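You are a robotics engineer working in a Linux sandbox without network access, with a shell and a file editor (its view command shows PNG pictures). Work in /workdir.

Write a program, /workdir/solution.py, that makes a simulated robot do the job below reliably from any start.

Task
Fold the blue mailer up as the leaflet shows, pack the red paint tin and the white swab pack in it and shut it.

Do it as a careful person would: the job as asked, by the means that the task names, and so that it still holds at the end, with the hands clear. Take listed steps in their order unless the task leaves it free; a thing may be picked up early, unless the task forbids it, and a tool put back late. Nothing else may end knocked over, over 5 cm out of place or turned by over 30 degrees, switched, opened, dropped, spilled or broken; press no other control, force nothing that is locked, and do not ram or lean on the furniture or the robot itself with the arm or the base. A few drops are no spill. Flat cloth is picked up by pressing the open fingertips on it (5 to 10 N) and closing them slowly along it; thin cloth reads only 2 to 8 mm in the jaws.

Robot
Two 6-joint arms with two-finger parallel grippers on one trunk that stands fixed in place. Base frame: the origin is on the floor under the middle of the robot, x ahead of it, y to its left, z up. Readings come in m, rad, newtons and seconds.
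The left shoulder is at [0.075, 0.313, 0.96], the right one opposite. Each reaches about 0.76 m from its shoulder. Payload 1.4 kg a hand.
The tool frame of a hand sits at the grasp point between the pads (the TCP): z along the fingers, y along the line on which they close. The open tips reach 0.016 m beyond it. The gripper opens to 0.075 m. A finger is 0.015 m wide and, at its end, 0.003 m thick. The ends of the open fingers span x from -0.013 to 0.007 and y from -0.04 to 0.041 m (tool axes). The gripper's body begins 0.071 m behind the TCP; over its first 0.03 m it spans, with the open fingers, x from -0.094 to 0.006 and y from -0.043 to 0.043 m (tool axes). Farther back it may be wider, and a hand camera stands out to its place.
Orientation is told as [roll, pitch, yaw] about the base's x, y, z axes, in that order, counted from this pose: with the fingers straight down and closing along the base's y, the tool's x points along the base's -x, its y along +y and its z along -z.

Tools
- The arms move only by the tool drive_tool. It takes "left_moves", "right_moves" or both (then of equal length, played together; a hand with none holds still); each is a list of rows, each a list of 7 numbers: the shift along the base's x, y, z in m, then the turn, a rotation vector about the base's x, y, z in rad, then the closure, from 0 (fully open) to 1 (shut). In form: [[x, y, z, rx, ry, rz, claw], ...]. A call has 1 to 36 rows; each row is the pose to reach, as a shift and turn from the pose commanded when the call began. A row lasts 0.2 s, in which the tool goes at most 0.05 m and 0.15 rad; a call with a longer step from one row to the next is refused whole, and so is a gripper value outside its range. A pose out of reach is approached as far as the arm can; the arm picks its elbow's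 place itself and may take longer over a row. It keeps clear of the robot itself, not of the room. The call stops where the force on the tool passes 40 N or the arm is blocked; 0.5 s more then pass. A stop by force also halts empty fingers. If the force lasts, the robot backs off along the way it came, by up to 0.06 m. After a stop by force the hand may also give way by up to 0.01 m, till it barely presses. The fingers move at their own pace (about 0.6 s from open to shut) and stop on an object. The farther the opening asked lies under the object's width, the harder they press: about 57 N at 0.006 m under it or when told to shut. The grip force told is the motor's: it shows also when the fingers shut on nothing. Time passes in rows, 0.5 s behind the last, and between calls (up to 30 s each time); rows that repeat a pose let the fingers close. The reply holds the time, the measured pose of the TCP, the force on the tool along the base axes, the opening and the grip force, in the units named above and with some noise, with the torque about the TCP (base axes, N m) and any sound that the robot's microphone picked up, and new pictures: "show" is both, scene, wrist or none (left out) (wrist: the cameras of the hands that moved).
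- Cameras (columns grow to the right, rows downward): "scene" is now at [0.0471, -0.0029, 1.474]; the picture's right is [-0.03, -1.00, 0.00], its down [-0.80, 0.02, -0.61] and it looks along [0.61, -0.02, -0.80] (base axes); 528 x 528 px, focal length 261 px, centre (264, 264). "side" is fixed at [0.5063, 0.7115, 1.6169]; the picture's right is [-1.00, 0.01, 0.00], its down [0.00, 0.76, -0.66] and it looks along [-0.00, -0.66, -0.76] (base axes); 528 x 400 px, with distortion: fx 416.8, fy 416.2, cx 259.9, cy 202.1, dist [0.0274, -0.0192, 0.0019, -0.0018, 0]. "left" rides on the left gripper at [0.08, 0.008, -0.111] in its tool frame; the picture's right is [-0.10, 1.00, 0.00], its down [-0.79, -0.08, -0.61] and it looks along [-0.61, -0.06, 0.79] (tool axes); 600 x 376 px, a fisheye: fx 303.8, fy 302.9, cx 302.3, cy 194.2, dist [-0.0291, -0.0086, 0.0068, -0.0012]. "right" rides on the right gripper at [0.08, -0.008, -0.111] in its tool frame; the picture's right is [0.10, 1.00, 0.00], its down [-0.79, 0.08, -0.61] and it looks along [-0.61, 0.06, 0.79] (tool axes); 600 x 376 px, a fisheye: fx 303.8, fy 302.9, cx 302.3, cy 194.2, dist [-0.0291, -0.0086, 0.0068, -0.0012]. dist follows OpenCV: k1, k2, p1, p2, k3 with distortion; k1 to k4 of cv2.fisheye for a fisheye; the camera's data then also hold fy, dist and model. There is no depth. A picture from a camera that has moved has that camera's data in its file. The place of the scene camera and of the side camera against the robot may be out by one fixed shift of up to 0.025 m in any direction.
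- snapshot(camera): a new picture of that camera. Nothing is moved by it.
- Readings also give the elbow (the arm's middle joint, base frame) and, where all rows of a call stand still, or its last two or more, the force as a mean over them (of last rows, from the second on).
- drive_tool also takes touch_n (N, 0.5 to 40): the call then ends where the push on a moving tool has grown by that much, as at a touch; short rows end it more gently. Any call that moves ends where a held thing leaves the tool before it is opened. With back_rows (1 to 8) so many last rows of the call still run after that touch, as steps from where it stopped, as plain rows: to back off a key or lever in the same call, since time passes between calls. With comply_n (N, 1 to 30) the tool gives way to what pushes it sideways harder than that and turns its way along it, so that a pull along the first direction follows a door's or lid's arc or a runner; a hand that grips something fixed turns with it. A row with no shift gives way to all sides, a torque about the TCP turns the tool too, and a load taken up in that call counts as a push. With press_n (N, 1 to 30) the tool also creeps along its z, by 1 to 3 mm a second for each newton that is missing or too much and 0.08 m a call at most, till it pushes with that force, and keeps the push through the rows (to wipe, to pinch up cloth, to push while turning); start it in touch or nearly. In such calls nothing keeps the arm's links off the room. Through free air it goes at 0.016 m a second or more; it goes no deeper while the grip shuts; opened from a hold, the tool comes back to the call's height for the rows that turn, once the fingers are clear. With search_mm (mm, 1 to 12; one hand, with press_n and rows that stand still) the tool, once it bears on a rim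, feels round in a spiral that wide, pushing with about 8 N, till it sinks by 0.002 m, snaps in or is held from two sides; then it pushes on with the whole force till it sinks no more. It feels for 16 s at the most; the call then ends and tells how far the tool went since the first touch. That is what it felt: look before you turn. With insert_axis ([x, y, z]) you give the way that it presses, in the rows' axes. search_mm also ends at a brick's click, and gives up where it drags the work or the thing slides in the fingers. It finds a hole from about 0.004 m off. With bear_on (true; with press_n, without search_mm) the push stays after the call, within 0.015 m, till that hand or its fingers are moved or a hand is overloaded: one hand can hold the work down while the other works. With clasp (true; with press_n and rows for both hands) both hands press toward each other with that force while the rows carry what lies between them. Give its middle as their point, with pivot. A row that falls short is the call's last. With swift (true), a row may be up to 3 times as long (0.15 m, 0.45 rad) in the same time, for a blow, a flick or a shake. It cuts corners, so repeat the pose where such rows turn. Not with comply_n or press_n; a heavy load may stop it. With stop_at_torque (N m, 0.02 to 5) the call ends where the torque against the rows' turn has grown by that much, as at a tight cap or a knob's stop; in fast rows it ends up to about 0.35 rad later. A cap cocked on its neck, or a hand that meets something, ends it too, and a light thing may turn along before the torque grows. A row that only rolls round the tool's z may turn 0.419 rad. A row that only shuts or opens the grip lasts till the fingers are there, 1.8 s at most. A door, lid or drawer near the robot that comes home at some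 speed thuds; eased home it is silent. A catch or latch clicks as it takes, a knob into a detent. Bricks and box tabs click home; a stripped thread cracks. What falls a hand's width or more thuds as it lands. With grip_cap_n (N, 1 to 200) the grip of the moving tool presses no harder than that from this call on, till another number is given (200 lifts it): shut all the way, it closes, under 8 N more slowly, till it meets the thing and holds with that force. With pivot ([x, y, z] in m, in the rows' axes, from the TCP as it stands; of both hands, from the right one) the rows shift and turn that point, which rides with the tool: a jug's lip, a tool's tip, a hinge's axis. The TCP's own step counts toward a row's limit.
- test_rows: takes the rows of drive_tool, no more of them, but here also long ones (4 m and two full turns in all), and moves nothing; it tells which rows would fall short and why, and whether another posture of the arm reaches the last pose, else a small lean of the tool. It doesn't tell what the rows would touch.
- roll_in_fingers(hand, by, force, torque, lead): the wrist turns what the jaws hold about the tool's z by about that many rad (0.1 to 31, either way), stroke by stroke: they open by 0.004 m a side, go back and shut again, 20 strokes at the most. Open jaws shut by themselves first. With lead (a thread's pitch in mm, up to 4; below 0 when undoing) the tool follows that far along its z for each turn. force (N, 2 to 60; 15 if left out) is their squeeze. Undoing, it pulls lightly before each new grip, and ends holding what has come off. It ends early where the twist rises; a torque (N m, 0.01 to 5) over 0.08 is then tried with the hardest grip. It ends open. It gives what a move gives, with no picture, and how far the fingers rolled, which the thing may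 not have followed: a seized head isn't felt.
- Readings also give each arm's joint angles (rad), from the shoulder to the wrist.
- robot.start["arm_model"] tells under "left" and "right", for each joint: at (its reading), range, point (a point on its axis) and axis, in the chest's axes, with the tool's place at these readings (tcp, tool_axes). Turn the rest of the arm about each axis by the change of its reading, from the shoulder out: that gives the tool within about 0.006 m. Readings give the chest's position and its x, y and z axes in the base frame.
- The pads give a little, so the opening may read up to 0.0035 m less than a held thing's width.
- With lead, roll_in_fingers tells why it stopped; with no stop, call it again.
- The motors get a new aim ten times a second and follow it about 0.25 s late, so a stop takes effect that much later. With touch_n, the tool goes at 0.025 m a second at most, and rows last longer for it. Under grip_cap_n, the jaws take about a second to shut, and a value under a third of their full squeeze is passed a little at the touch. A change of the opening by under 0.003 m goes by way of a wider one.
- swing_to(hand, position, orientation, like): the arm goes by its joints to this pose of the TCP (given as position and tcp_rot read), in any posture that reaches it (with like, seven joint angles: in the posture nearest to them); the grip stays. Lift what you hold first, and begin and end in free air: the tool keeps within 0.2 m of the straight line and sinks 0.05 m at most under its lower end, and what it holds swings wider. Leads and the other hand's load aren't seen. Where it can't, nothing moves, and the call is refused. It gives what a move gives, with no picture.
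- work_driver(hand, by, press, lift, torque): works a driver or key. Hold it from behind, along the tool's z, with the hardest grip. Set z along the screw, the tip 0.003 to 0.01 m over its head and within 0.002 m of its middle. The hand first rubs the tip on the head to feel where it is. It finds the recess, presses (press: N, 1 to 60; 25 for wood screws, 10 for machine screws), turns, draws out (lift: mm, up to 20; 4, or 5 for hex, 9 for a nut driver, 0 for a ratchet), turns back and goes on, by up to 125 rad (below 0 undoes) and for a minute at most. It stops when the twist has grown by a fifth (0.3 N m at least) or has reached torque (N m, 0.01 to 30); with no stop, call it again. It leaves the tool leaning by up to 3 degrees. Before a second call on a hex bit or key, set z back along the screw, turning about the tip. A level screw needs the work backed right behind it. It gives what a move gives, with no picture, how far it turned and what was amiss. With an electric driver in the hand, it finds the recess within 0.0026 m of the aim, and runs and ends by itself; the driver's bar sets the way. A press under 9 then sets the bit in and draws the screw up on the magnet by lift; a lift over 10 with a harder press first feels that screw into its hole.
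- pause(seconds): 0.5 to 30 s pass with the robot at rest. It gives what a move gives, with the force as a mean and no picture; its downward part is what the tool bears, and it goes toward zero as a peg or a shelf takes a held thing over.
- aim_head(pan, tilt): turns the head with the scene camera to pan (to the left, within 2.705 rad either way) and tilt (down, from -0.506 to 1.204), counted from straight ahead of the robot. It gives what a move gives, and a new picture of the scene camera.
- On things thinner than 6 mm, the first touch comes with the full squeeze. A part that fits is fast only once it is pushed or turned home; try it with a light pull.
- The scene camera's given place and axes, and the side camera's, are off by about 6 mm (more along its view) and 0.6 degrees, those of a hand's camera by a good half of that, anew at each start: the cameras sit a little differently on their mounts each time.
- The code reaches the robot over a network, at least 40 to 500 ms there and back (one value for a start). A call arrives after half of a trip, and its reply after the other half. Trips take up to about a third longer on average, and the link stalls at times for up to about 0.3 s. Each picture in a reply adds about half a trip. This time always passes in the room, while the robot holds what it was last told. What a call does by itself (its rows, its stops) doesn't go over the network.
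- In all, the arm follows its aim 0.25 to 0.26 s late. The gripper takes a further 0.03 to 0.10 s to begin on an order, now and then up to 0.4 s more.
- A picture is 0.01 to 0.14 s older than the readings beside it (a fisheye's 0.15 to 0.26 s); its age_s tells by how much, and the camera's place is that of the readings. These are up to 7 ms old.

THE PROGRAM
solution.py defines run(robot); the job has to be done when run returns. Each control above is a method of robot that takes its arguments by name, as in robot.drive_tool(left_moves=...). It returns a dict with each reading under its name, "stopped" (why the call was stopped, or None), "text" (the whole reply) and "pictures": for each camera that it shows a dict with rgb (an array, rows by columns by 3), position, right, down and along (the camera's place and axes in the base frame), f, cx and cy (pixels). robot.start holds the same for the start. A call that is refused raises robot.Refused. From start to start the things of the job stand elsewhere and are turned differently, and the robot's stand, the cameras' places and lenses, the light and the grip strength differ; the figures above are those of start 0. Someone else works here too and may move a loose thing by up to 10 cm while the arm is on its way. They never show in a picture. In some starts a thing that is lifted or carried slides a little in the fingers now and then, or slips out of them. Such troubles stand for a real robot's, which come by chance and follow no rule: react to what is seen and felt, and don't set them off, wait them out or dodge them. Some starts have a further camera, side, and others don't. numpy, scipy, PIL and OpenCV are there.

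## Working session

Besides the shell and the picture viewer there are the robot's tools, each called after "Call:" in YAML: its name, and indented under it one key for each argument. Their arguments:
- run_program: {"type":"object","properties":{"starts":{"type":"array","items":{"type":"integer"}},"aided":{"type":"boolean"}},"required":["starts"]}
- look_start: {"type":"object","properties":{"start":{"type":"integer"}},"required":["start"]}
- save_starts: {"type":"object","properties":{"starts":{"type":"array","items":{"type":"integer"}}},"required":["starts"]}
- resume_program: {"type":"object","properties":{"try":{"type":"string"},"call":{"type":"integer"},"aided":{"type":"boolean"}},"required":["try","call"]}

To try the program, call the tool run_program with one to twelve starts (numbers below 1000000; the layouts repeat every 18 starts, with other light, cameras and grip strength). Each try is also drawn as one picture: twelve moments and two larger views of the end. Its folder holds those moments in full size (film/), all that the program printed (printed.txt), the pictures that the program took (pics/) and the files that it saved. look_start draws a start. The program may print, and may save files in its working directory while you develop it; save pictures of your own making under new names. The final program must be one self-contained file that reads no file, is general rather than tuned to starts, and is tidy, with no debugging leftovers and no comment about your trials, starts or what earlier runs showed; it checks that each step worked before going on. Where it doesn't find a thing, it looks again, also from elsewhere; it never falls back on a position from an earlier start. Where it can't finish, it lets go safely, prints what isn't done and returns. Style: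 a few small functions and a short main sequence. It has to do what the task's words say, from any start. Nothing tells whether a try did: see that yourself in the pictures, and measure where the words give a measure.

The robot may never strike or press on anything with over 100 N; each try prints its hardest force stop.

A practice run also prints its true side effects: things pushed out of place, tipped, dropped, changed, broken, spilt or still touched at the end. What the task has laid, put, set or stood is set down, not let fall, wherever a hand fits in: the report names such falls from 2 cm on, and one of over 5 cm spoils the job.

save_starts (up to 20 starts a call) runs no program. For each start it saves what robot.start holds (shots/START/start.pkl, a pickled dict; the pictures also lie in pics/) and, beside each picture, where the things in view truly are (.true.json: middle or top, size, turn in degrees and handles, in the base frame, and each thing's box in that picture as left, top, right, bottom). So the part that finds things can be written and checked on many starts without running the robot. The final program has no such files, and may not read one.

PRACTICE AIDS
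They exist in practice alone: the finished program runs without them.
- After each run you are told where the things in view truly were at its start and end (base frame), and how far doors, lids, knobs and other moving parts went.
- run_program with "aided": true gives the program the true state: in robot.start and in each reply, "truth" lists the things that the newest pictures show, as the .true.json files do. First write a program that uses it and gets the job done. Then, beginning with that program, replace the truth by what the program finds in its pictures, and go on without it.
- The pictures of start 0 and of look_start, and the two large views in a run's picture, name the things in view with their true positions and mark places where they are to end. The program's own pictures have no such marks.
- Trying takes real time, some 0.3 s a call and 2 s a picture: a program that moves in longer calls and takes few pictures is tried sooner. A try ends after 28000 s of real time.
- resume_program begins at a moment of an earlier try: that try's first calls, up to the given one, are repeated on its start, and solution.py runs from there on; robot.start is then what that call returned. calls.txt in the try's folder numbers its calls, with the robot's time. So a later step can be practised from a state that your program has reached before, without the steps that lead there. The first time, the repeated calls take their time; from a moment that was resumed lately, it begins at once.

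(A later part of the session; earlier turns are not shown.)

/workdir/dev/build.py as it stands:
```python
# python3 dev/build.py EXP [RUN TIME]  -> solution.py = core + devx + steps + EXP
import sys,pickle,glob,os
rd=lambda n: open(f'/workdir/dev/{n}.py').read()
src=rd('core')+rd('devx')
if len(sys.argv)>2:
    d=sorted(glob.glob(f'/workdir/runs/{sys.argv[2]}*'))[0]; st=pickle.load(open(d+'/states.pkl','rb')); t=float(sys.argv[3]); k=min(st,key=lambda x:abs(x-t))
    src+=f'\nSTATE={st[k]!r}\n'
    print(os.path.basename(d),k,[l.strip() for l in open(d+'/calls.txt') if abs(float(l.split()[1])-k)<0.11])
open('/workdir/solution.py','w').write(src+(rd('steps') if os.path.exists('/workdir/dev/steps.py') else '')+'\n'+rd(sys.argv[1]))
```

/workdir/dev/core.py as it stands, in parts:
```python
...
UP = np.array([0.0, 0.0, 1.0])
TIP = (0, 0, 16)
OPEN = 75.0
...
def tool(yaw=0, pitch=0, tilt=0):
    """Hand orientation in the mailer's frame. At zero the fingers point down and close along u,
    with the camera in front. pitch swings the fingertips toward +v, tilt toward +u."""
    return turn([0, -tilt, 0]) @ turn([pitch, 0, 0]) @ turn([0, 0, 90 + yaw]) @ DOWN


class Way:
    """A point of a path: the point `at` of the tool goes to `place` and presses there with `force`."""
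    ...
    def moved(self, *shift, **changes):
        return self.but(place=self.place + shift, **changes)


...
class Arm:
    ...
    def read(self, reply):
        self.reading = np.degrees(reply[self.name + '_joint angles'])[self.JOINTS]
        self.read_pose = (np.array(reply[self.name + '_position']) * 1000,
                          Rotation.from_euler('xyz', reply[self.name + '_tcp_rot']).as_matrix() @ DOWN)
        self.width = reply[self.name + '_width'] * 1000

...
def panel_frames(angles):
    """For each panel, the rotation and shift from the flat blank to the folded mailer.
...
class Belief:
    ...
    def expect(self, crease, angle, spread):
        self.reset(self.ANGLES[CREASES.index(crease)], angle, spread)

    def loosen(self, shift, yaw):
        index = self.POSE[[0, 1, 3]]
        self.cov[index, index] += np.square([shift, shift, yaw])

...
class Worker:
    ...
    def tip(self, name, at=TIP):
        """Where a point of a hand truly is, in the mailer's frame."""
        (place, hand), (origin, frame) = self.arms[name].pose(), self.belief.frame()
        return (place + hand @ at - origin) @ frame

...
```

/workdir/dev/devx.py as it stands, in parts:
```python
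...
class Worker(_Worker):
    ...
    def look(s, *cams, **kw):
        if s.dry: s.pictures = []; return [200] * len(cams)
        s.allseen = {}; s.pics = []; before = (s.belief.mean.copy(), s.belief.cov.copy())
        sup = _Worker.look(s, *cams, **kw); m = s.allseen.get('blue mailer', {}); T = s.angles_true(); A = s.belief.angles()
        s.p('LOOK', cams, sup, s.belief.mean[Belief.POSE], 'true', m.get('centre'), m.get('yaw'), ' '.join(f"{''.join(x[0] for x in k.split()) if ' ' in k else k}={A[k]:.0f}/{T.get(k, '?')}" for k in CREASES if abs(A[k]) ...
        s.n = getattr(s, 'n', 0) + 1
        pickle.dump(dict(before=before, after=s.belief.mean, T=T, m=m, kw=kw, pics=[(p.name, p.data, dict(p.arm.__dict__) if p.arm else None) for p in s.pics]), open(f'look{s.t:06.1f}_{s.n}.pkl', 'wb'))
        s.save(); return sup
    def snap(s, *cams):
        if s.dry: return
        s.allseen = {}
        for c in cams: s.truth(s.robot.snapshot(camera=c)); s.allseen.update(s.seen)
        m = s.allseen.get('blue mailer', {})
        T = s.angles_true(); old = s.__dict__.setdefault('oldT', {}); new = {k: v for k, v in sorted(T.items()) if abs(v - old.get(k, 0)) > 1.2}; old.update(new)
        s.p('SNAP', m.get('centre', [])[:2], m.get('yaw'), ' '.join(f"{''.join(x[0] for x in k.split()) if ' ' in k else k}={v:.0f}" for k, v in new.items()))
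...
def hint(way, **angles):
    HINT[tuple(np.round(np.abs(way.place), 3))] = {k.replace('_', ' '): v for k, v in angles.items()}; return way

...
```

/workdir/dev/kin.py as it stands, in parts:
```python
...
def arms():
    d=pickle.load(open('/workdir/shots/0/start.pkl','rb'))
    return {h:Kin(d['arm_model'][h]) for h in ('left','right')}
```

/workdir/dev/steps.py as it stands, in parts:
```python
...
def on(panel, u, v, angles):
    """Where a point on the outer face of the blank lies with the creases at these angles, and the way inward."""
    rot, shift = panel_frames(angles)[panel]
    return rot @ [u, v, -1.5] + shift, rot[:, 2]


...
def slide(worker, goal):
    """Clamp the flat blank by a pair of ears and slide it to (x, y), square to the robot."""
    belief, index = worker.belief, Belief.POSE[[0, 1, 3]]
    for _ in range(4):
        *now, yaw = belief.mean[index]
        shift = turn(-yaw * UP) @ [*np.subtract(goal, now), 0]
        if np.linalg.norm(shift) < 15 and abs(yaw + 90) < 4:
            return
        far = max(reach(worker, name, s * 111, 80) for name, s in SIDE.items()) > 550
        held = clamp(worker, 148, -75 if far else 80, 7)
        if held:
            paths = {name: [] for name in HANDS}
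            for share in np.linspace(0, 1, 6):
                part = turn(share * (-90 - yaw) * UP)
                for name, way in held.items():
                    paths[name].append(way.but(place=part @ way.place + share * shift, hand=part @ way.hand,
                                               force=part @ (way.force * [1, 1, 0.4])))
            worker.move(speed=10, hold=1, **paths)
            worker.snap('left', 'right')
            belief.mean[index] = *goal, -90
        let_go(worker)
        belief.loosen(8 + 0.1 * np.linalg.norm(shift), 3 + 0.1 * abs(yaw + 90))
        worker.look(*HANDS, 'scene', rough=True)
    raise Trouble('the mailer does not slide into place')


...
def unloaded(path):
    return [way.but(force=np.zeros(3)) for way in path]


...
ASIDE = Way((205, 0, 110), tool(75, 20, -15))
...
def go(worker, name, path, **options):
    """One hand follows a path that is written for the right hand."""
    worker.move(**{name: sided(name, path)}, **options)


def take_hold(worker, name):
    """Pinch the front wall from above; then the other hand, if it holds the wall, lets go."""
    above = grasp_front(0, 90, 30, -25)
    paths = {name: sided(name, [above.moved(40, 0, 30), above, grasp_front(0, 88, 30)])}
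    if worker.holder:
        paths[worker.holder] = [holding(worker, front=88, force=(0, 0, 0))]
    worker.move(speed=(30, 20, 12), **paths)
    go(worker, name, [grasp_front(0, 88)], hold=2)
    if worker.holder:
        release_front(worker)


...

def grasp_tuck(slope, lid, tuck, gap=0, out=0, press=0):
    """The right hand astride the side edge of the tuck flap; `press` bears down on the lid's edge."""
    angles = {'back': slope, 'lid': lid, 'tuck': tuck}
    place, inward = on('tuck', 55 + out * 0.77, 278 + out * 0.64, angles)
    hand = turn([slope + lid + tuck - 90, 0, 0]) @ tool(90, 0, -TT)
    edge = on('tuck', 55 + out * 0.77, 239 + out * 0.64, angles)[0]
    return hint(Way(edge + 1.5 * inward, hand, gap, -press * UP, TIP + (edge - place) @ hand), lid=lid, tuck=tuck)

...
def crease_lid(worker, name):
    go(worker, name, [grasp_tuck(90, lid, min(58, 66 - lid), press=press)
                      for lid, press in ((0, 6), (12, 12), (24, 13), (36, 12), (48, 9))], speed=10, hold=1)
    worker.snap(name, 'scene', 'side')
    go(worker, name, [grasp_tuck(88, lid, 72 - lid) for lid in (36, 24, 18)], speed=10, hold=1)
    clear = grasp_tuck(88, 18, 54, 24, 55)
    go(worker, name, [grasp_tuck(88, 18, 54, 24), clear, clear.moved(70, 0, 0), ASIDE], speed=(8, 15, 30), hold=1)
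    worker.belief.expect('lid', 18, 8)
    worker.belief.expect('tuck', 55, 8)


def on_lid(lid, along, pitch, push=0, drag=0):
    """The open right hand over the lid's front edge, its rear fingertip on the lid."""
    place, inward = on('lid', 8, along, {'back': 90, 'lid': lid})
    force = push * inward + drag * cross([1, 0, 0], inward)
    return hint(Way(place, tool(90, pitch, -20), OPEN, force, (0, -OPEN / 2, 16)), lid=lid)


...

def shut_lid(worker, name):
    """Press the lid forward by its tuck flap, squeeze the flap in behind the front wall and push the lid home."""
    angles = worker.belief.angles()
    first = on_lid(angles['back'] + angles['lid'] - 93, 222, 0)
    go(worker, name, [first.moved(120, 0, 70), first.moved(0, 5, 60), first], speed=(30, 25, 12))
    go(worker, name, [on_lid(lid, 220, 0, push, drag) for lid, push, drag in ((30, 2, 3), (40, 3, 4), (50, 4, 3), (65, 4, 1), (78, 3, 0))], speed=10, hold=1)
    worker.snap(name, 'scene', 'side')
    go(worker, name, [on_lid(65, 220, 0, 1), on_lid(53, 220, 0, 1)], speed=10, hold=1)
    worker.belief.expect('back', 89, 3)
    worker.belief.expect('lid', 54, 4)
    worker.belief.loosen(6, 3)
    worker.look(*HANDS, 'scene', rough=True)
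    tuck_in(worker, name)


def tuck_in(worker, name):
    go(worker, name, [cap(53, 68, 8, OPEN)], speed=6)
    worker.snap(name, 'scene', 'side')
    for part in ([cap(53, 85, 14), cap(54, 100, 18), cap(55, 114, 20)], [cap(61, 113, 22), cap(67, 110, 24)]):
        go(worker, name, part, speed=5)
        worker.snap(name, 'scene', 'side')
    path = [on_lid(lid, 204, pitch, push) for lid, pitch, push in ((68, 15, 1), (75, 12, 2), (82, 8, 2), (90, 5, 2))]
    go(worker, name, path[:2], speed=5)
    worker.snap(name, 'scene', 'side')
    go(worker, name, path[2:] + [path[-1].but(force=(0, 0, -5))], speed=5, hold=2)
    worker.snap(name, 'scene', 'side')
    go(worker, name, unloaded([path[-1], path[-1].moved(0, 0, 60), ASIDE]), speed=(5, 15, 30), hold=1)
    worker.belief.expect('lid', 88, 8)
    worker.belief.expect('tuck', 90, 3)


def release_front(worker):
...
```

Call:
resume_program:
  try: "063_start10"
  call: 260
  aided: true

```text
start 10: the program ran to its end; ended at 623 s after 45 calls; force stops 0; side effects: kit box lid is still touched; kit box flap is still touched; picture: runs/064_start10/film.png
truly, at the start (base frame, m): blue mailer middle [0.344, -0.004, 0.741], turned -76.0 degrees; red paint tin middle [0.382, 0.308, 0.749], turned 156.0 degrees; blue mailer inside top [0.348, -0.003, 0.743], turned -76.0 degrees; white swab pack middle [0.27, -0.332, 0.75], turned -10.0 degrees; blue mailer right wall top middle [0.385, -0.166, 0.741], turned to 0.0 degrees (shut 90.0, open 0.0); blue mailer right inner wall middle [0.394, -0.2, 0.741], turned to 0.0 degrees (shut 90.0, open 0.0); blue mailer right outer wall middle [0.376, -0.131, 0.741], turned to -0.0 degrees (shut 90.0, open 0.0); blue mailer right front ear middle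 [0.287, -0.144, 0.741], turned to -0.0 degrees (shut 90.0, open 0.0); blue mailer right back ear middle [0.461, -0.1, 0.741], turned to 0.0 degrees (shut 90.0, open 0.0); blue mailer left front ear middle [0.227, 0.091, 0.741], turned to -0.0 degrees (shut 90.0, open 0.0); blue mailer left outer wall middle [0.312, 0.123, 0.741], turned to -0.0 degrees (shut 90.0, open 0.0); blue mailer left wall top middle [0.303, 0.157, 0.741], turned to 0.0 degrees (shut 90.0, open 0.0); blue mailer front wall middle [0.256, -0.027, 0.741], turned to 0.0 degrees (shut 90.0, open 0.0); blue mailer left inner wall middle [0.294, 0.192, 0.741], turned to 0.0 degrees (shut 90.0, open 0.0); blue mailer left back ear middle [0.402, 0.135, 0.741], turned to 0.0 degrees (shut 90.0, open 0.0); blue mailer back wall middle [0.433, 0.018, 0.741], turned to -0.0 degrees (shut 90.0, open 0.0)
truly, at the end (base frame, m): blue mailer middle [0.45, -0.165, 0.745], turned -112.0 degrees; red paint tin middle [0.448, -0.151, 0.756], turned 66.0 degrees; blue mailer inside top [0.453, -0.167, 0.746], turned -112.0 degrees; white swab pack middle [0.441, -0.158, 0.776], turned 64.0 degrees; blue mailer tuck flap middle [0.404, -0.152, 0.885], turned to -48.4 degrees (shut 90.0, open 0.0); blue mailer right lid wing middle [0.418, -0.247, 0.809], turned to 93.9 degrees (shut 90.0, open 0.0); blue mailer right wall top middle [0.413, -0.255, 0.807], turned to 81.1 degrees (shut 90.0, open 0.0); blue mailer lid middle [0.46, -0.173, 0.834], turned to 70.6 degrees (shut 90.0, open 0.0); blue mailer right front ear middle [0.38, -0.24, 0.775], turned to 89.5 degrees (shut 90.0, open 0.0); blue mailer right inner wall middle [0.415, -0.251, 0.776], turned to 98.2 degrees (shut 90.0, open 0.0); blue mailer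 right outer wall middle [0.412, -0.257, 0.774], turned to 89.6 degrees (shut 90.0, open 0.0); blue mailer front wall middle [0.391, -0.142, 0.777], turned to 83.9 degrees (shut 90.0, open 0.0); blue mailer back wall middle [0.507, -0.19, 0.777], turned to 84.7 degrees (shut 90.0, open 0.0); blue mailer left lid wing middle [0.483, -0.089, 0.815], turned to 93.5 degrees (shut 90.0, open 0.0); blue mailer left wall top middle [0.485, -0.079, 0.814], turned to 78.7 degrees (shut 90.0, open 0.0); blue mailer left front ear middle [0.452, -0.064, 0.782], turned to 89.5 degrees (shut 90.0, open 0.0)
truly, parts that move: blue mailer right wall top turns from 90 (shut) to 0 (open) degrees: 0 at the start, 0 to 81.5 on the way, 81.1 at the end; blue mailer right inner wall turns from 90 (shut) to 0 (open) degrees: 0 at the start, 0 to 98.2 on the way, 98.2 at the end; blue mailer right outer wall turns from 90 (shut) to 0 (open) degrees: -0 at the start, -0 to 89.6 on the way, 89.6 at the end; blue mailer right front ear turns from 90 (shut) to 0 (open) degrees: -0 at the start, -0 to 89.5 on the way, 89.5 at the end; blue mailer right back ear turns from 90 (shut) to 0 (open) degrees: 0 at the start, 0 to 89.8 on the way, 89.5 at the end; blue mailer left front ear turns from 90 (shut) to 0 (open) degrees: -0 at the start, -0 to 89.5 on the way, 89.5 at the end; blue mailer left outer wall turns from 90 (shut) to 0 (open) degrees: -0 at the start, -0 to 89.7 on the way, 89.6 at the end; blue mailer left wall top turns from 90 (shut) to 0 (open) degrees: 0 at the start, 0 to 79.5 on the way, 78.7 at the end
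```

```bash
cd /workdir; cat $(ls -d runs/* | tail -1)/out.txt | cut -c1-170; python3 dev/mon.py last 4 0.8 side@: 
```

```text
t=555.6 L -62,-44,108 e -6,-17,-32 F -3,-3,0 w2 MISS 4
SNAP [0.375, 0.013] -90.0 back=84 base=5 front=84 lfe=90 li=100 lo=90 lt=79 lw=94 lid=84 rfe=90 ri=98 rt=81 rw=94 tuck=-23
t=560.7 L -56,24,161 e -1,-5,-16 F 0,3,0 w2 MISS 1
t=566.0 L -207,-1,109 e -2,-1,-1 F 1,2,-1 w0 MISS 4
LOOK ('left', 'right', 'scene') [59, 48, 275] [406.1  -1.9 740.7 -88.9] true [0.399, -0.005, 0.741] -92.0 front=87/84.2 back=89/84.1 lid=33/45.7 tuck=55/7.1 lfe=77/89.5 l
SNAP [0.399, -0.005] -92.0 base=0 lid=46 ro=90 tuck=7
t=573.0 L -245,0,109 e 0,0,-1 F 1,5,0 w0
t=577.7 R 10,14,155 e 2,1,2 F 1,-2,-1 w75
t=581.4 R 16,-31,82 e 8,4,-6 F 0,-1,-4 w75
SNAP [0.391, -0.005] -93.0 lid=88 rbe=90 tuck=-27
t=585.8 R 13,-20,120 e 5,-4,-6 F -1,3,0 w75
LOOK ('left', 'right', 'scene') [88, 46, 255] [397.8  -2.3 740.9 -92.4] true [0.391, -0.004, 0.741] -93.0 front=87/84.2 back=83/84.6 lid=52/62.9 tuck=53/-5.6 lfe=77/89.5 
t=591.8 R 11,-68,115 e 3,0,-2 F 1,-3,1 w75
SNAP [0.391, -0.004] -93.0 lid=54 tuck=-5
t=597.4 R 7,-40,96 e -1,4,2 F 3,-2,-2 w48
SNAP [0.394, -0.004] -94.0 lid=62 tuck=-14
t=602.0 R 4,-46,79 e -4,5,7 F 1,0,-4 w56
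SNAP [0.397, -0.005] -95.0 lid=70
t=607.0 R 10,-15,89 e 3,3,0 F 0,1,-2 w75
SNAP [0.393, -0.005] -96.0 lid=82 tuck=-13
t=611.9 R 11,-17,65 e 3,4,-3 F -1,1,-4 w75
SNAP [0.393, -0.005] -96.0 lid=99 tuck=-37
t=618.0 R 202,10,117 e -3,9,7 F 2,-4,-1 w2
LOOK ('left', 'right', 'scene') [0, 0, 5] [400.3  -2.2 740.9 -91.9] true [0.45, -0.165, 0.745] -112.0 front=87/83.9 back=83/84.7 lid=88/70.6 tuck=90/-48.4 lfe=77/89.5 lbe
SNAP [0.45, -0.165] -112.0 base=2 lid=71 tuck=-48
```

View /workdir/pics/a.png

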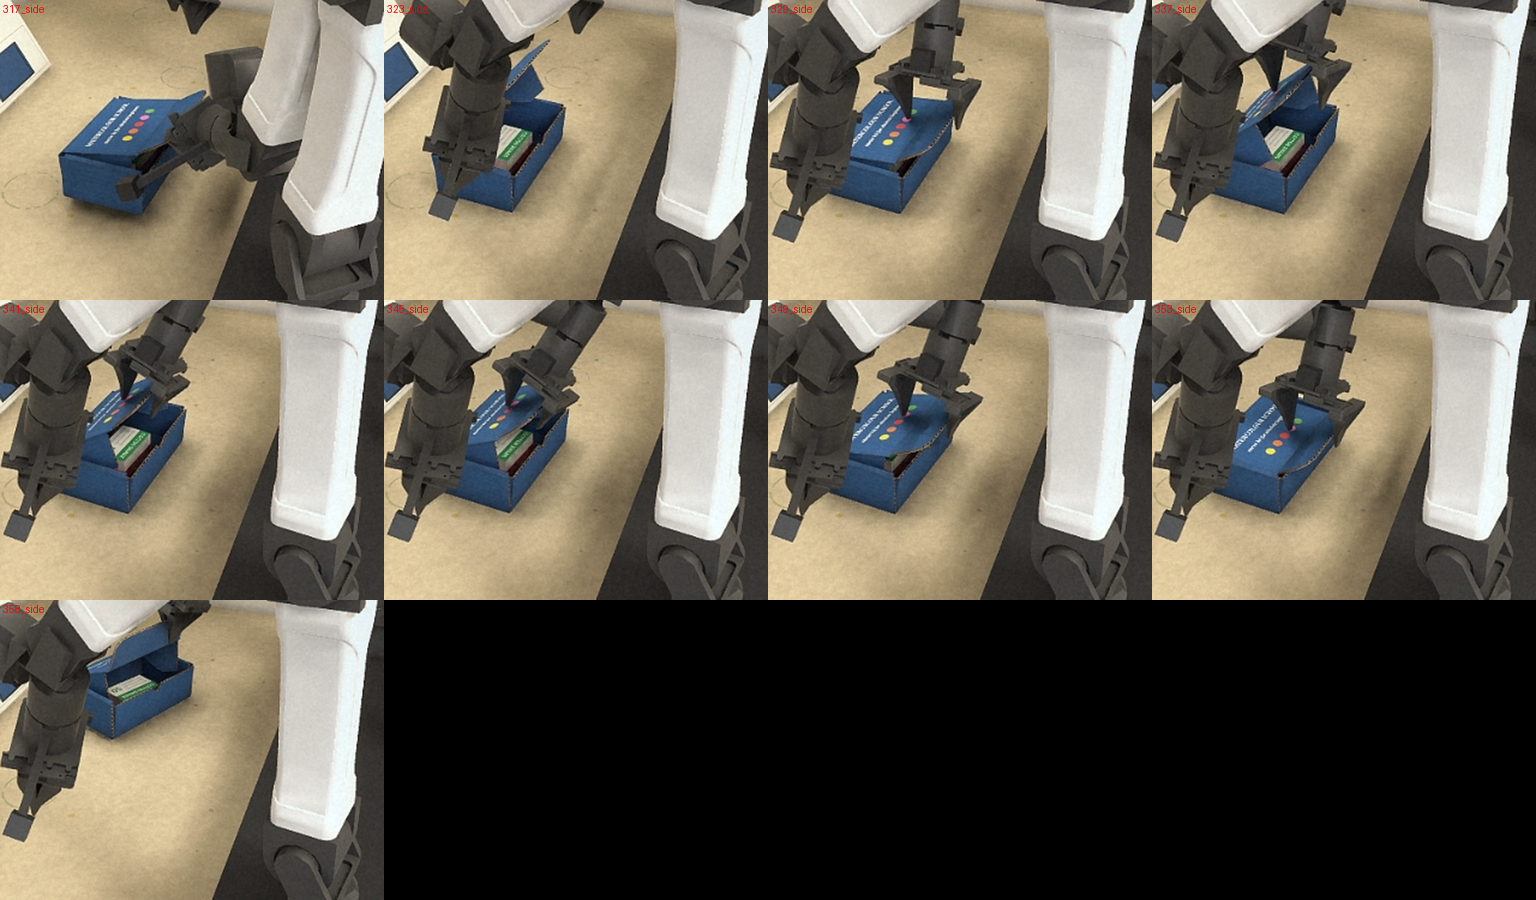

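```bash
cd /workdir
python3 - <<'E'
s=open('/workdir/dev/steps.py').read()
old=s[s.index("    release_front(worker)\n    crease_lid"):s.index("def on_lid")]
new='''    leave_tuck(worker, name, slope)


def leave_tuck(worker, name, slope):
    clear = grasp_tuck(slope, 0, 59, 24, 50)
    go(worker, name, [grasp_tuck(slope, 0, 59, 24), clear, clear.moved(80, 0, -20), ASIDE], speed=(8, 15, 30), hold=1)
    worker.belief.expect('lid', -2, 6)
    worker.belief.expect('tuck', 57, 6)


'''
s=s.replace(old,new)
s=s.replace('''    edge = on('tuck', 55 + out * 0.77, 239 + out * 0.64, angles)[0]
    return hint(Way(edge + 1.5 * inward, hand, gap, -press * UP, TIP + (edge - place) @ hand), lid=lid, tuck=tuck)''','''    return hint(Way(place + 1.5 * inward, hand, gap), lid=lid, tuck=tuck)''')
old=s[s.index("    go(worker, name, [on_lid(lid, 220, 0, push, drag)"):s.index("    go(worker, name, [on_lid(65, 220")]
new='''    for part in (((8, 1, 1), (18, 3, 4)), ((28, 4, 6), (36, 4, 6)), ((45, 4, 4), (55, 3, 2)), ((68, 2, 0),)):
        go(worker, name, [on_lid(lid, 220, 0, push, drag) for lid, push, drag in part], speed=10, hold=1)
        worker.snap('side')
'''
s=s.replace(old,new).replace("[on_lid(65, 220, 0, 1), on_lid(53, 220, 0, 1)]","[on_lid(60, 220, 0), on_lid(51, 220, 0)]")
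s=s.replace("{'back': 90, 'lid': lid","{'back': 87, 'lid': lid + 3")
s=s.replace("worker.belief.expect('back', 89, 3)\n    worker.belief.expect('lid', 54, 4)","worker.belief.expect('back', 86, 3)\n    worker.belief.expect('lid', 56, 4)")
open('/workdir/dev/steps.py','w').write(s)
E
cat > dev/e30.py <<'E'
def run(robot):
    w=Worker(robot); B=w.belief
    leave_tuck(w,'left',88); B.loosen(5,2); w.look('left','scene',rough=True); w.snap('side')
    go(w,'left',[Way((235,-20,110),tool(85,20,-15),OPEN)])
    shut_lid(w,'right'); B.loosen(5,2); w.look('left','right','scene',rough=True); w.snap('side')
E
python3 dev/build.py e30 063 551.3
```

```text
063_start10 551.3 ['260 551.3 s drive_tool']
```

Call:
resume_program:
  try: "063_start10"
  call: 260
  aided: true

```text
start 10: the program ran to its end; ended at 617 s after 43 calls; force stops 0; side effects: kit box lid is still touched; kit box flap is still touched; picture: runs/065_start10/film.png
truly, at the start (base frame, m): blue mailer middle [0.344, -0.004, 0.741], turned -76.0 degrees; red paint tin middle [0.382, 0.308, 0.749], turned 156.0 degrees; blue mailer inside top [0.348, -0.003, 0.743], turned -76.0 degrees; white swab pack middle [0.27, -0.332, 0.75], turned -10.0 degrees; blue mailer right wall top middle [0.385, -0.166, 0.741], turned to 0.0 degrees (shut 90.0, open 0.0); blue mailer right inner wall middle [0.394, -0.2, 0.741], turned to 0.0 degrees (shut 90.0, open 0.0); blue mailer right outer wall middle [0.376, -0.131, 0.741], turned to -0.0 degrees (shut 90.0, open 0.0); blue mailer right front ear middle [0.287, -0.144, 0.741], turned to -0.0 degrees (shut 90.0, open 0.0); blue mailer right back ear middle [0.461, -0.1, 0.741], turned to 0.0 degrees (shut 90.0, open 0.0); blue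 mailer left front ear middle [0.227, 0.091, 0.741], turned to -0.0 degrees (shut 90.0, open 0.0); blue mailer left outer wall middle [0.312, 0.123, 0.741], turned to -0.0 degrees (shut 90.0, open 0.0); blue mailer left wall top middle [0.303, 0.157, 0.741], turned to 0.0 degrees (shut 90.0, open 0.0); blue mailer front wall middle [0.256, -0.027, 0.741], turned to 0.0 degrees (shut 90.0, open 0.0); blue mailer left inner wall middle [0.294, 0.192, 0.741], turned to 0.0 degrees (shut 90.0, open 0.0); blue mailer left back ear middle [0.402, 0.135, 0.741], turned to 0.0 degrees (shut 90.0, open 0.0); blue mailer back wall middle [0.433, 0.018, 0.741], turned to -0.0 degrees (shut 90.0, open 0.0)
truly, at the end (base frame, m): blue mailer middle [0.34, -0.159, 0.746], turned -113.0 degrees; red paint tin middle [0.345, -0.152, 0.757], turned 67.0 degrees; blue mailer inside top [0.344, -0.161, 0.747], turned -113.0 degrees; white swab pack middle [0.361, -0.169, 0.776], turned 70.0 degrees; blue mailer lid middle [0.382, -0.183, 0.867], turned to 14.9 degrees (shut 90.0, open 0.0); blue mailer right lid wing middle [0.326, -0.251, 0.858], turned to 94.1 degrees (shut 90.0, open 0.0); blue mailer tuck flap middle [0.342, -0.169, 0.927], turned to 66.3 degrees (shut 90.0, open 0.0); blue mailer right wall top middle [0.302, -0.249, 0.807], turned to 81.0 degrees (shut 90.0, open 0.0); blue mailer right inner wall middle [0.304, -0.244, 0.776], turned to 98.3 degrees (shut 90.0, open 0.0); blue mailer back wall middle [0.395, -0.184, 0.779], turned to 88.6 degrees (shut 90.0, open 0.0); blue mailer right outer wall middle [0.301, -0.251, 0.774], turned to 89.6 degrees (shut 90.0, open 0.0); blue mailer left lid wing middle [0.394, -0.095, 0.866], turned to 93.7 degrees (shut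 90.0, open 0.0); blue mailer right front ear middle [0.269, -0.233, 0.775], turned to 89.5 degrees (shut 90.0, open 0.0); blue mailer front wall middle [0.283, -0.136, 0.778], turned to 83.9 degrees (shut 90.0, open 0.0); blue mailer left wall top middle [0.377, -0.074, 0.816], turned to 78.5 degrees (shut 90.0, open 0.0); blue mailer left inner wall middle [0.376, -0.077, 0.785], turned to 100.7 degrees (shut 90.0, open 0.0)
truly, parts that move: blue mailer right wall top turns from 90 (shut) to 0 (open) degrees: 0 at the start, 0 to 81.1 on the way, 81 at the end; blue mailer right inner wall turns from 90 (shut) to 0 (open) degrees: 0 at the start, 0 to 98.3 on the way, 98.3 at the end; blue mailer right outer wall turns from 90 (shut) to 0 (open) degrees: -0 at the start, -0 to 89.6 on the way, 89.6 at the end; blue mailer right front ear turns from 90 (shut) to 0 (open) degrees: -0 at the start, -0 to 89.5 on the way, 89.5 at the end; blue mailer right back ear turns from 90 (shut) to 0 (open) degrees: 0 at the start, 0 to 89.6 on the way, 89.5 at the end; blue mailer left front ear turns from 90 (shut) to 0 (open) degrees: -0 at the start, -0 to 89.5 on the way, 89.5 at the end; blue mailer left outer wall turns from 90 (shut) to 0 (open) degrees: -0 at the start, -0 to 89.6 on the way, 89.6 at the end; blue mailer left wall top turns from 90 (shut) to 0 (open) degrees: 0 at the start, 0 to 78.7 on the way, 78.5 at the end
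```

```bash
cd /workdir; cat $(ls -d runs/* | tail -1)/out.txt | cut -c1-170; python3 dev/mon.py last 4 0.8 side@: 
```

```text
t=556.2 L -206,-1,109 e -1,-1,-1 F 0,2,0 w0
LOOK ('left', 'scene') [75, 356] [378.3  -3.8 740.9 -90.6] true [0.372, -0.005, 0.741] -91.0 front=87/? back=88/? lid=-6/1.6 tuck=58/? lfe=77/89.5 lbe=92/? lw=96/94.1 lo=
SNAP [0.372, -0.005] -91.0 lfe=90 li=100 lo=90 lt=79 lw=94 lid=2 rbe=90 rfe=90 ri=98 ro=90 rt=81 rw=94
t=561.8 L -235,-20,111 e 0,0,1 F -2,-1,0 w75
t=566.4 R 10,82,162 e 2,0,0 F -1,1,-1 w75 MISS 5
t=568.8 R 17,23,136 e 9,-11,-22 F 2,-3,0 w75
SNAP [0.325, -0.003] -95.0 back=84 front=84 lid=4 tuck=56
t=571.6 R 22,5,121 e 14,-2,-24 F 2,-4,-3 w75
SNAP [0.311, -0.002] -97.0 lid=7 tuck=67
t=574.3 R 16,-13,116 e 9,2,-7 F 1,-4,-2 w75
SNAP [0.297, 0.0] -96.0 lid=9 tuck=72
t=576.8 R 14,-15,112 e 7,11,8 F -1,-3,-6 w75
SNAP [0.296, 0.0] -96.0 back=85 tuck=83
t=579.5 R 12,-10,128 e 4,1,0 F -1,3,-1 w75
LOOK ('left', 'right', 'scene') [9, 24, 83] [355.7  -2.3 740.8 -93.1] true [0.293, 0.001, 0.741] -95.0 front=87/84.2 back=91/85.4 lid=61/3.8 tuck=52/63.7 lfe=78/? lbe=92/
t=586.3 R 10,-61,117 e 2,3,1 F 2,-3,-2 w75
SNAP [0.293, 0.001] -95.0 lid=6 tuck=70
t=591.0 R 8,-28,110 e 1,13,17 F 0,0,-9 w50
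SNAP [0.298, 0.004] -100.0 lid=11 tuck=81
t=595.8 R 5,-29,90 e -3,18,19 F -1,1,-10 w56
SNAP [0.3, 0.004] -101.0 lid=16 tuck=105
t=600.5 R 10,2,110 e 2,16,22 F -2,2,-11 w75
SNAP [0.3, 0.004] -100.0 back=89 lid=14 tuck=93
t=605.4 R 14,25,107 e 6,43,39 F -4,1,-18 w75
SNAP [0.304, 0.004] -100.0 base=22 lid=36
t=611.5 R 200,13,121 e -5,13,11 F 3,-2,-4 w48
LOOK ('left', 'right', 'scene') [4, 12, 5] [357.8   2.6 740.8 -92.6] true [0.34, -0.158, 0.746] -113.0 front=87/84.0 back=91/88.7 lid=88/14.7 tuck=90/66.5 lfe=78/? lbe=92
SNAP [0.34, -0.159] -113.0 base=3 lid=15 tuck=66
```

View /workdir/pics/a.png

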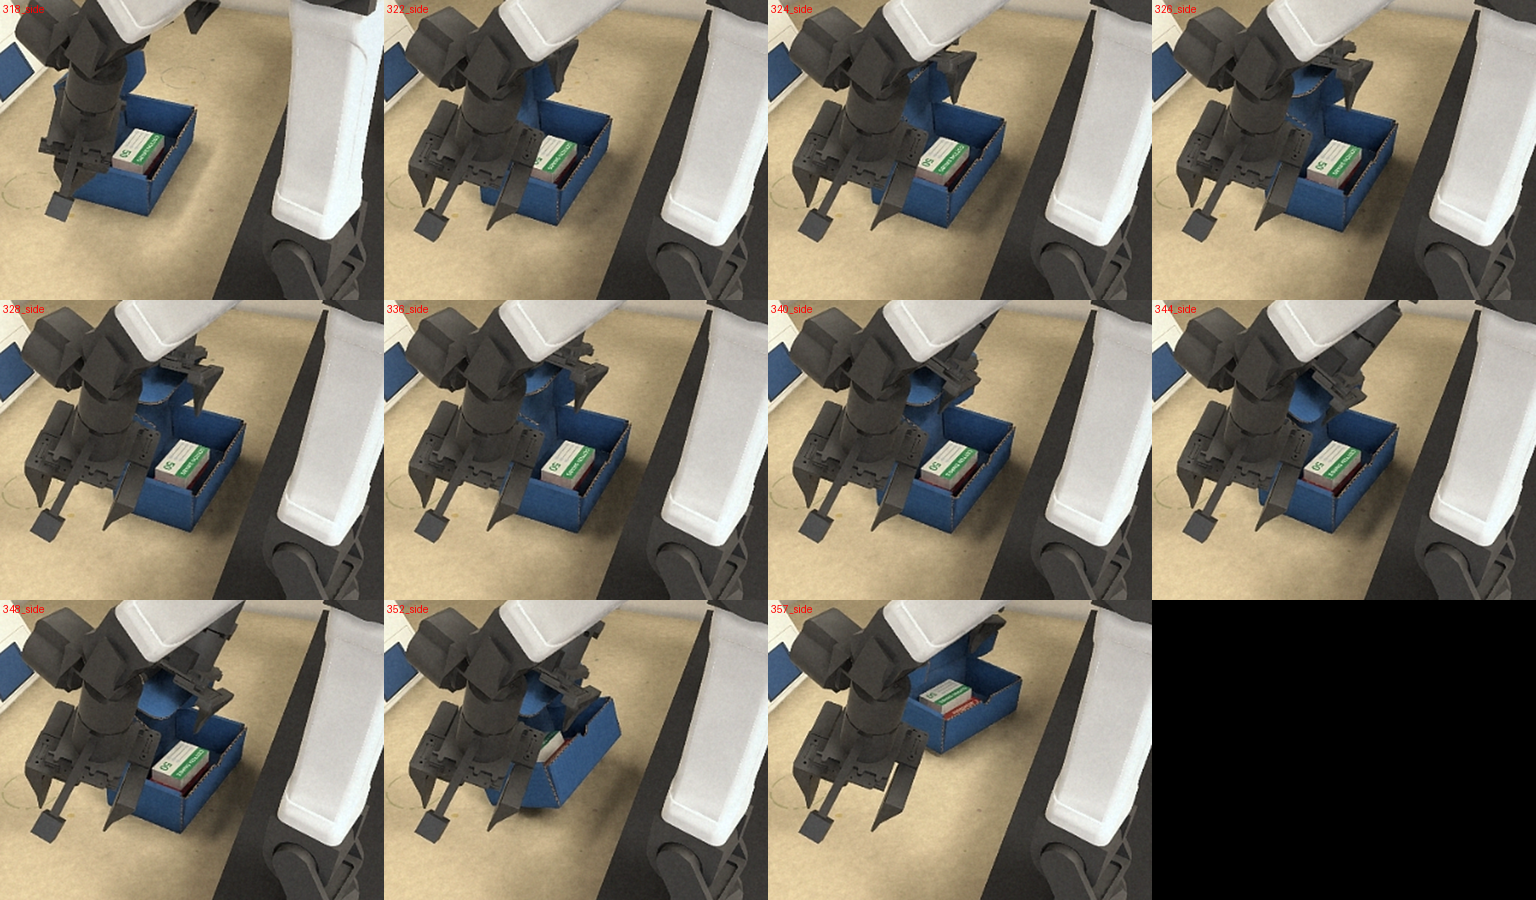

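```bash
cd /workdir
python3 - <<'E'
s=open('/workdir/dev/steps.py').read()
old=s[s.index("    leave_tuck(worker, name, slope)\n"):s.index("def on_lid")]
new='''    release_front(worker)
    crease_lid(worker, name)


def crease_lid(worker, name):
    go(worker, name, [grasp_tuck(90, lid, min(58, 68 - lid), push=push, drag=6)
                      for lid, push in ((0, 0), (12, 1), (24, 2.5), (34, 3), (44, 2.5))], speed=10, hold=1)
    worker.snap('side')
    go(worker, name, [grasp_tuck(90, lid, 72 - lid, drag=drag) for lid, drag in ((36, 4), (26, 4), (16, 4), (16, 0))], speed=10, hold=1)
    worker.snap('side')
    clear = grasp_tuck(90, 16, 54, 24, 55)
    go(worker, name, [grasp_tuck(90, 16, 54, 24), clear, clear.moved(70, 0, 0), ASIDE], speed=(8, 15, 30), hold=1)
    worker.belief.expect('lid', 17, 8)
    worker.belief.expect('tuck', 54, 8)


'''
s=s.replace(old,new)
s=s.replace("gap=0, out=0, press=0):","gap=0, out=0, push=0, drag=0):")
s=s.replace('''    return hint(Way(place + 1.5 * inward, hand, gap), lid=lid, tuck=tuck)''','''    edge = on('tuck', 55 + out * 0.77, 239 + out * 0.64, angles)[0]
    force = panel_frames(angles)['lid'][0] @ [0, -drag, push]
    return hint(Way(edge + 1.5 * inward, hand, gap, force, TIP + (edge - place) @ hand), lid=lid, tuck=tuck)''')
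s=s.replace("(((8, 1, 1), (18, 3, 4)), ((28, 4, 6), (36, 4, 6)), ((45, 4, 4), (55, 3, 2)), ((68, 2, 0),))","(((24, 1, 1), (35, 3, 3)), ((45, 4, 3), (55, 3, 2)), ((66, 2, 0),))")
open('/workdir/dev/steps.py','w').write(s)
E
sed -i "s/leave_tuck(w,'left',88)/crease_lid(w,'left')/; s/Way((235,-20,110),tool(85,20,-15),OPEN)/Way((250,-70,120),tool(110,25,-20),OPEN)/" dev/e30.py
python3 dev/build.py e30 063 551.3
```

```text
063_start10 551.3 ['260 551.3 s drive_tool']
```

Call:
resume_program:
  try: "063_start10"
  call: 260
  aided: true

```text
start 10: the program ran to its end; ended at 625 s after 45 calls; force stops 0; side effects: kit box lid is still touched; kit box flap is still touched; picture: runs/066_start10/film.png
truly, at the start (base frame, m): blue mailer middle [0.344, -0.004, 0.741], turned -76.0 degrees; red paint tin middle [0.382, 0.308, 0.749], turned 156.0 degrees; blue mailer inside top [0.348, -0.003, 0.743], turned -76.0 degrees; white swab pack middle [0.27, -0.332, 0.75], turned -10.0 degrees; blue mailer right wall top middle [0.385, -0.166, 0.741], turned to 0.0 degrees (shut 90.0, open 0.0); blue mailer right inner wall middle [0.394, -0.2, 0.741], turned to 0.0 degrees (shut 90.0, open 0.0); blue mailer right outer wall middle [0.376, -0.131, 0.741], turned to -0.0 degrees (shut 90.0, open 0.0); blue mailer right front ear middle [0.287, -0.144, 0.741], turned to -0.0 degrees (shut 90.0, open 0.0); blue mailer right back ear middle [0.461, -0.1, 0.741], turned to 0.0 degrees (shut 90.0, open 0.0); blue mailer left front ear middle [0.227, 0.091, 0.741], turned to -0.0 degrees (shut 90.0, open 0.0); blue mailer left outer wall middle [0.312, 0.123, 0.741], turned to -0.0 degrees (shut 90.0, open 0.0); blue mailer left wall top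 middle [0.303, 0.157, 0.741], turned to 0.0 degrees (shut 90.0, open 0.0); blue mailer front wall middle [0.256, -0.027, 0.741], turned to 0.0 degrees (shut 90.0, open 0.0); blue mailer left inner wall middle [0.294, 0.192, 0.741], turned to 0.0 degrees (shut 90.0, open 0.0); blue mailer left back ear middle [0.402, 0.135, 0.741], turned to 0.0 degrees (shut 90.0, open 0.0); blue mailer back wall middle [0.433, 0.018, 0.741], turned to -0.0 degrees (shut 90.0, open 0.0)
truly, at the end (base frame, m): blue mailer middle [0.363, -0.155, 0.757], turned -110.0 degrees; red paint tin middle [0.384, -0.156, 0.765], turned 69.0 degrees; blue mailer inside top [0.367, -0.157, 0.758], turned -110.0 degrees; white swab pack middle [0.387, -0.168, 0.783], turned 67.0 degrees; blue mailer lid middle [0.41, -0.18, 0.867], turned to 22.9 degrees (shut 90.0, open 0.0); blue mailer right lid wing middle [0.359, -0.252, 0.856], turned to 94.2 degrees (shut 90.0, open 0.0); blue mailer tuck flap middle [0.369, -0.169, 0.929], turned to 61.0 degrees (shut 90.0, open 0.0); blue mailer right wall top middle [0.339, -0.252, 0.816], turned to 80.9 degrees (shut 90.0, open 0.0); blue mailer right inner wall middle [0.336, -0.245, 0.785], turned to 98.4 degrees (shut 90.0, open 0.0); blue mailer right outer wall middle [0.334, -0.251, 0.783], turned to 89.6 degrees (shut 90.0, open 0.0); blue mailer back wall middle [0.422, -0.178, 0.78], turned to 91.1 degrees (shut 90.0, open 0.0); blue mailer right front ear middle [0.302, -0.236, 0.79], turned to 89.5 degrees (shut 90.0, open 0.0); blue mailer front wall middle [0.309, -0.138, 0.799], turned to 83.9 degrees (shut 90.0, open 0.0); blue mailer left lid wing middle [0.418, -0.092, 0.867], turned to 93.8 degrees (shut 90.0, open 0.0); blue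 mailer left wall top middle [0.404, -0.074, 0.828], turned to 78.4 degrees (shut 90.0, open 0.0); blue mailer left inner wall middle [0.399, -0.074, 0.797], turned to 100.9 degrees (shut 90.0, open 0.0)
truly, parts that move: blue mailer right wall top turns from 90 (shut) to 0 (open) degrees: 0 at the start, 0 to 81.1 on the way, 80.9 at the end; blue mailer right inner wall turns from 90 (shut) to 0 (open) degrees: 0 at the start, 0 to 98.4 on the way, 98.4 at the end; blue mailer right outer wall turns from 90 (shut) to 0 (open) degrees: -0 at the start, -0 to 89.6 on the way, 89.6 at the end; blue mailer right front ear turns from 90 (shut) to 0 (open) degrees: -0 at the start, -0 to 89.5 on the way, 89.5 at the end; blue mailer right back ear turns from 90 (shut) to 0 (open) degrees: 0 at the start, 0 to 0 on the way, 0 at the end; blue mailer left front ear turns from 90 (shut) to 0 (open) degrees: -0 at the start, -0 to 89.5 on the way, 89.5 at the end; blue mailer left outer wall turns from 90 (shut) to 0 (open) degrees: -0 at the start, -0 to 89.7 on the way, 89.7 at the end; blue mailer left wall top turns from 90 (shut) to 0 (open) degrees: 0 at the start, 0 to 78.7 on the way, 78.4 at the end
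```

```bash
cd /workdir; cat $(ls -d runs/* | tail -1)/out.txt | cut -c1-170; python3 dev/mon.py last 4 0.8 side@: 
```

```text
t=555.4 L -54,-18,161 e 3,4,15 F -1,-1,-3 w2 MISS 4
SNAP [0.368, -0.005] -89.0 back=91 front=84 lbe=90 lfe=90 li=101 lo=90 lt=78 lw=94 lid=36 rt=81 rw=94 tuck=30
t=559.3 L -57,28,181 e -2,1,4 F 1,1,0 w2 MISS 4
SNAP [0.369, -0.004] -91.0 lid=12 tuck=59
t=565.1 L -206,0,110 e -1,0,0 F 1,4,0 w0 MISS 5
LOOK ('left', 'scene') [58, 311] [375.6  -2.9 740.9 -90.5] true [0.369, -0.004, 0.741] -91.0 front=87/? back=88/? lid=16/12.5 tuck=54/56.8 lfe=77/89.5 lbe=92/? lw=95/94.0
SNAP [0.369, -0.004] -91.0 rfe=90 ri=98 ro=90 tuck=57
t=571.3 L -250,-70,120 e 0,0,1 F -2,-2,0 w75
t=576.1 R 11,44,162 e 3,0,-1 F 2,-3,-2 w75
t=578.3 R 12,14,142 e 5,5,-4 F 1,-4,-4 w75
SNAP [0.368, -0.004] -91.0 lid=31 tuck=55
t=581.0 R 12,7,138 e 4,22,15 F -1,-2,-10 w75
SNAP [0.368, -0.004] -91.0 lid=36 tuck=54
t=583.3 R 12,3,134 e 4,27,27 F -3,-1,-11 w75
SNAP [0.368, -0.004] -91.0 lid=39
t=585.9 R 11,5,138 e 3,16,10 F -2,2,-3 w75
LOOK ('left', 'right', 'scene') [115, 39, 262] [370.3  -2.3 741.3 -89.5] true [0.364, -0.003, 0.741] -91.0 front=87/84.2 back=86/91.2 lid=40/34.4 tuck=47/53.8 lfe=77/? lb
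t=593.3 R 7,-55,122 e -1,9,5 F 3,-5,-2 w75
SNAP [0.364, -0.003] -91.0 lid=31 tuck=57
t=598.1 R 0,-21,119 e -8,20,26 F -1,2,-10 w57
SNAP [0.349, 0.006] -96.0 base=9 lid=28 tuck=84
t=602.4 R -5,-16,105 e -13,31,34 F -1,0,-10 w58
SNAP [0.356, 0.008] -98.0 base=20 lid=47 tuck=81
t=607.3 R 6,4,109 e -2,18,20 F -1,1,-6 w75
SNAP [0.338, 0.011] -100.0 base=0 lid=32 tuck=59
t=612.1 R 7,19,105 e -1,36,38 F -2,2,-17 w75
SNAP [0.339, 0.011] -100.0 base=8 lid=36 tuck=67
t=618.2 R 198,17,125 e -7,17,15 F 2,-1,-4 w46
LOOK ('left', 'right', 'scene') [0, 13, 7] [377.6   2.4 741.4 -89.2] true [0.363, -0.155, 0.757] -110.0 front=87/83.9 back=86/91.2 lid=88/22.6 tuck=90/61.4 lfe=77/? lbe=9
SNAP [0.363, -0.155] -110.0 base=10 lid=23 tuck=61
```

View /workdir/pics/a.png

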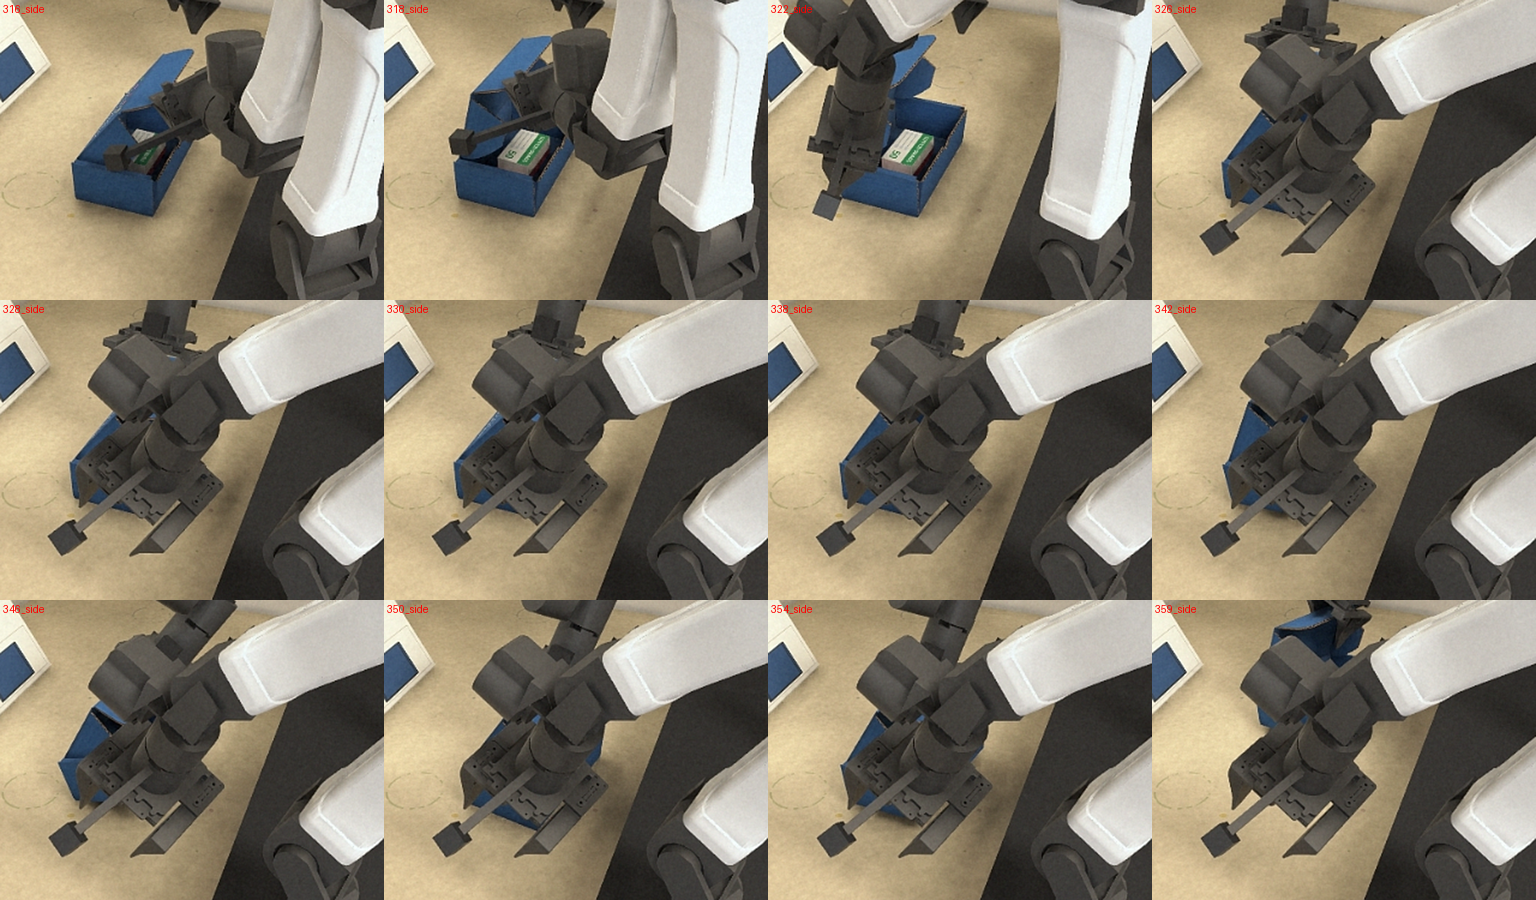

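```bash
cd /workdir
python3 - <<'E'
s=open('/workdir/dev/steps.py').read()
old=s[s.index("    for part in (((24, 1, 1)"):s.index("    go(worker, name, [on_lid(60, 220")]
new='''    go(worker, name, [on_lid(24, 220, 0, 1, 1), on_lid(35, 220, 0, 3, 2)], speed=10)
    for push in (6, 7.5, 9, 10.5, 12):
        go(worker, name, [on_lid(48, 220, 0, push, 3)], speed=10, hold=1)
        worker.snap('left')
        if lid_angle(worker, name) > 49:
            break
    go(worker, name, [on_lid(62, 220, 0, 3), on_lid(72, 220, 0, 2)], speed=10, hold=1)
    worker.snap('left')
'''
s=s.replace(old,new)
s=s.replace("def shut_lid(",'''def lid_angle(worker, name):
    """How far the lid leans forward, going by the fingertip that lies on it."""
    _, v, w = worker.tip(name, worker.arms[name].at)
    return np.degrees(np.arctan2(60 - v, w - 67))


def shut_lid(''')
s=s.replace("worker.snap(name, 'scene', 'side')","worker.snap('left', 'right')")
s=s.replace("unloaded([path[-1], path[-1].moved(0, 0, 60), ASIDE])","unloaded([path[-1], path[-1].moved(0, 0, 140), ASIDE.moved(0, 0, 80)])")
open('/workdir/dev/steps.py','w').write(s)
E
python3 dev/build.py e30 063 551.3
```

```text
063_start10 551.3 ['260 551.3 s drive_tool']
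```

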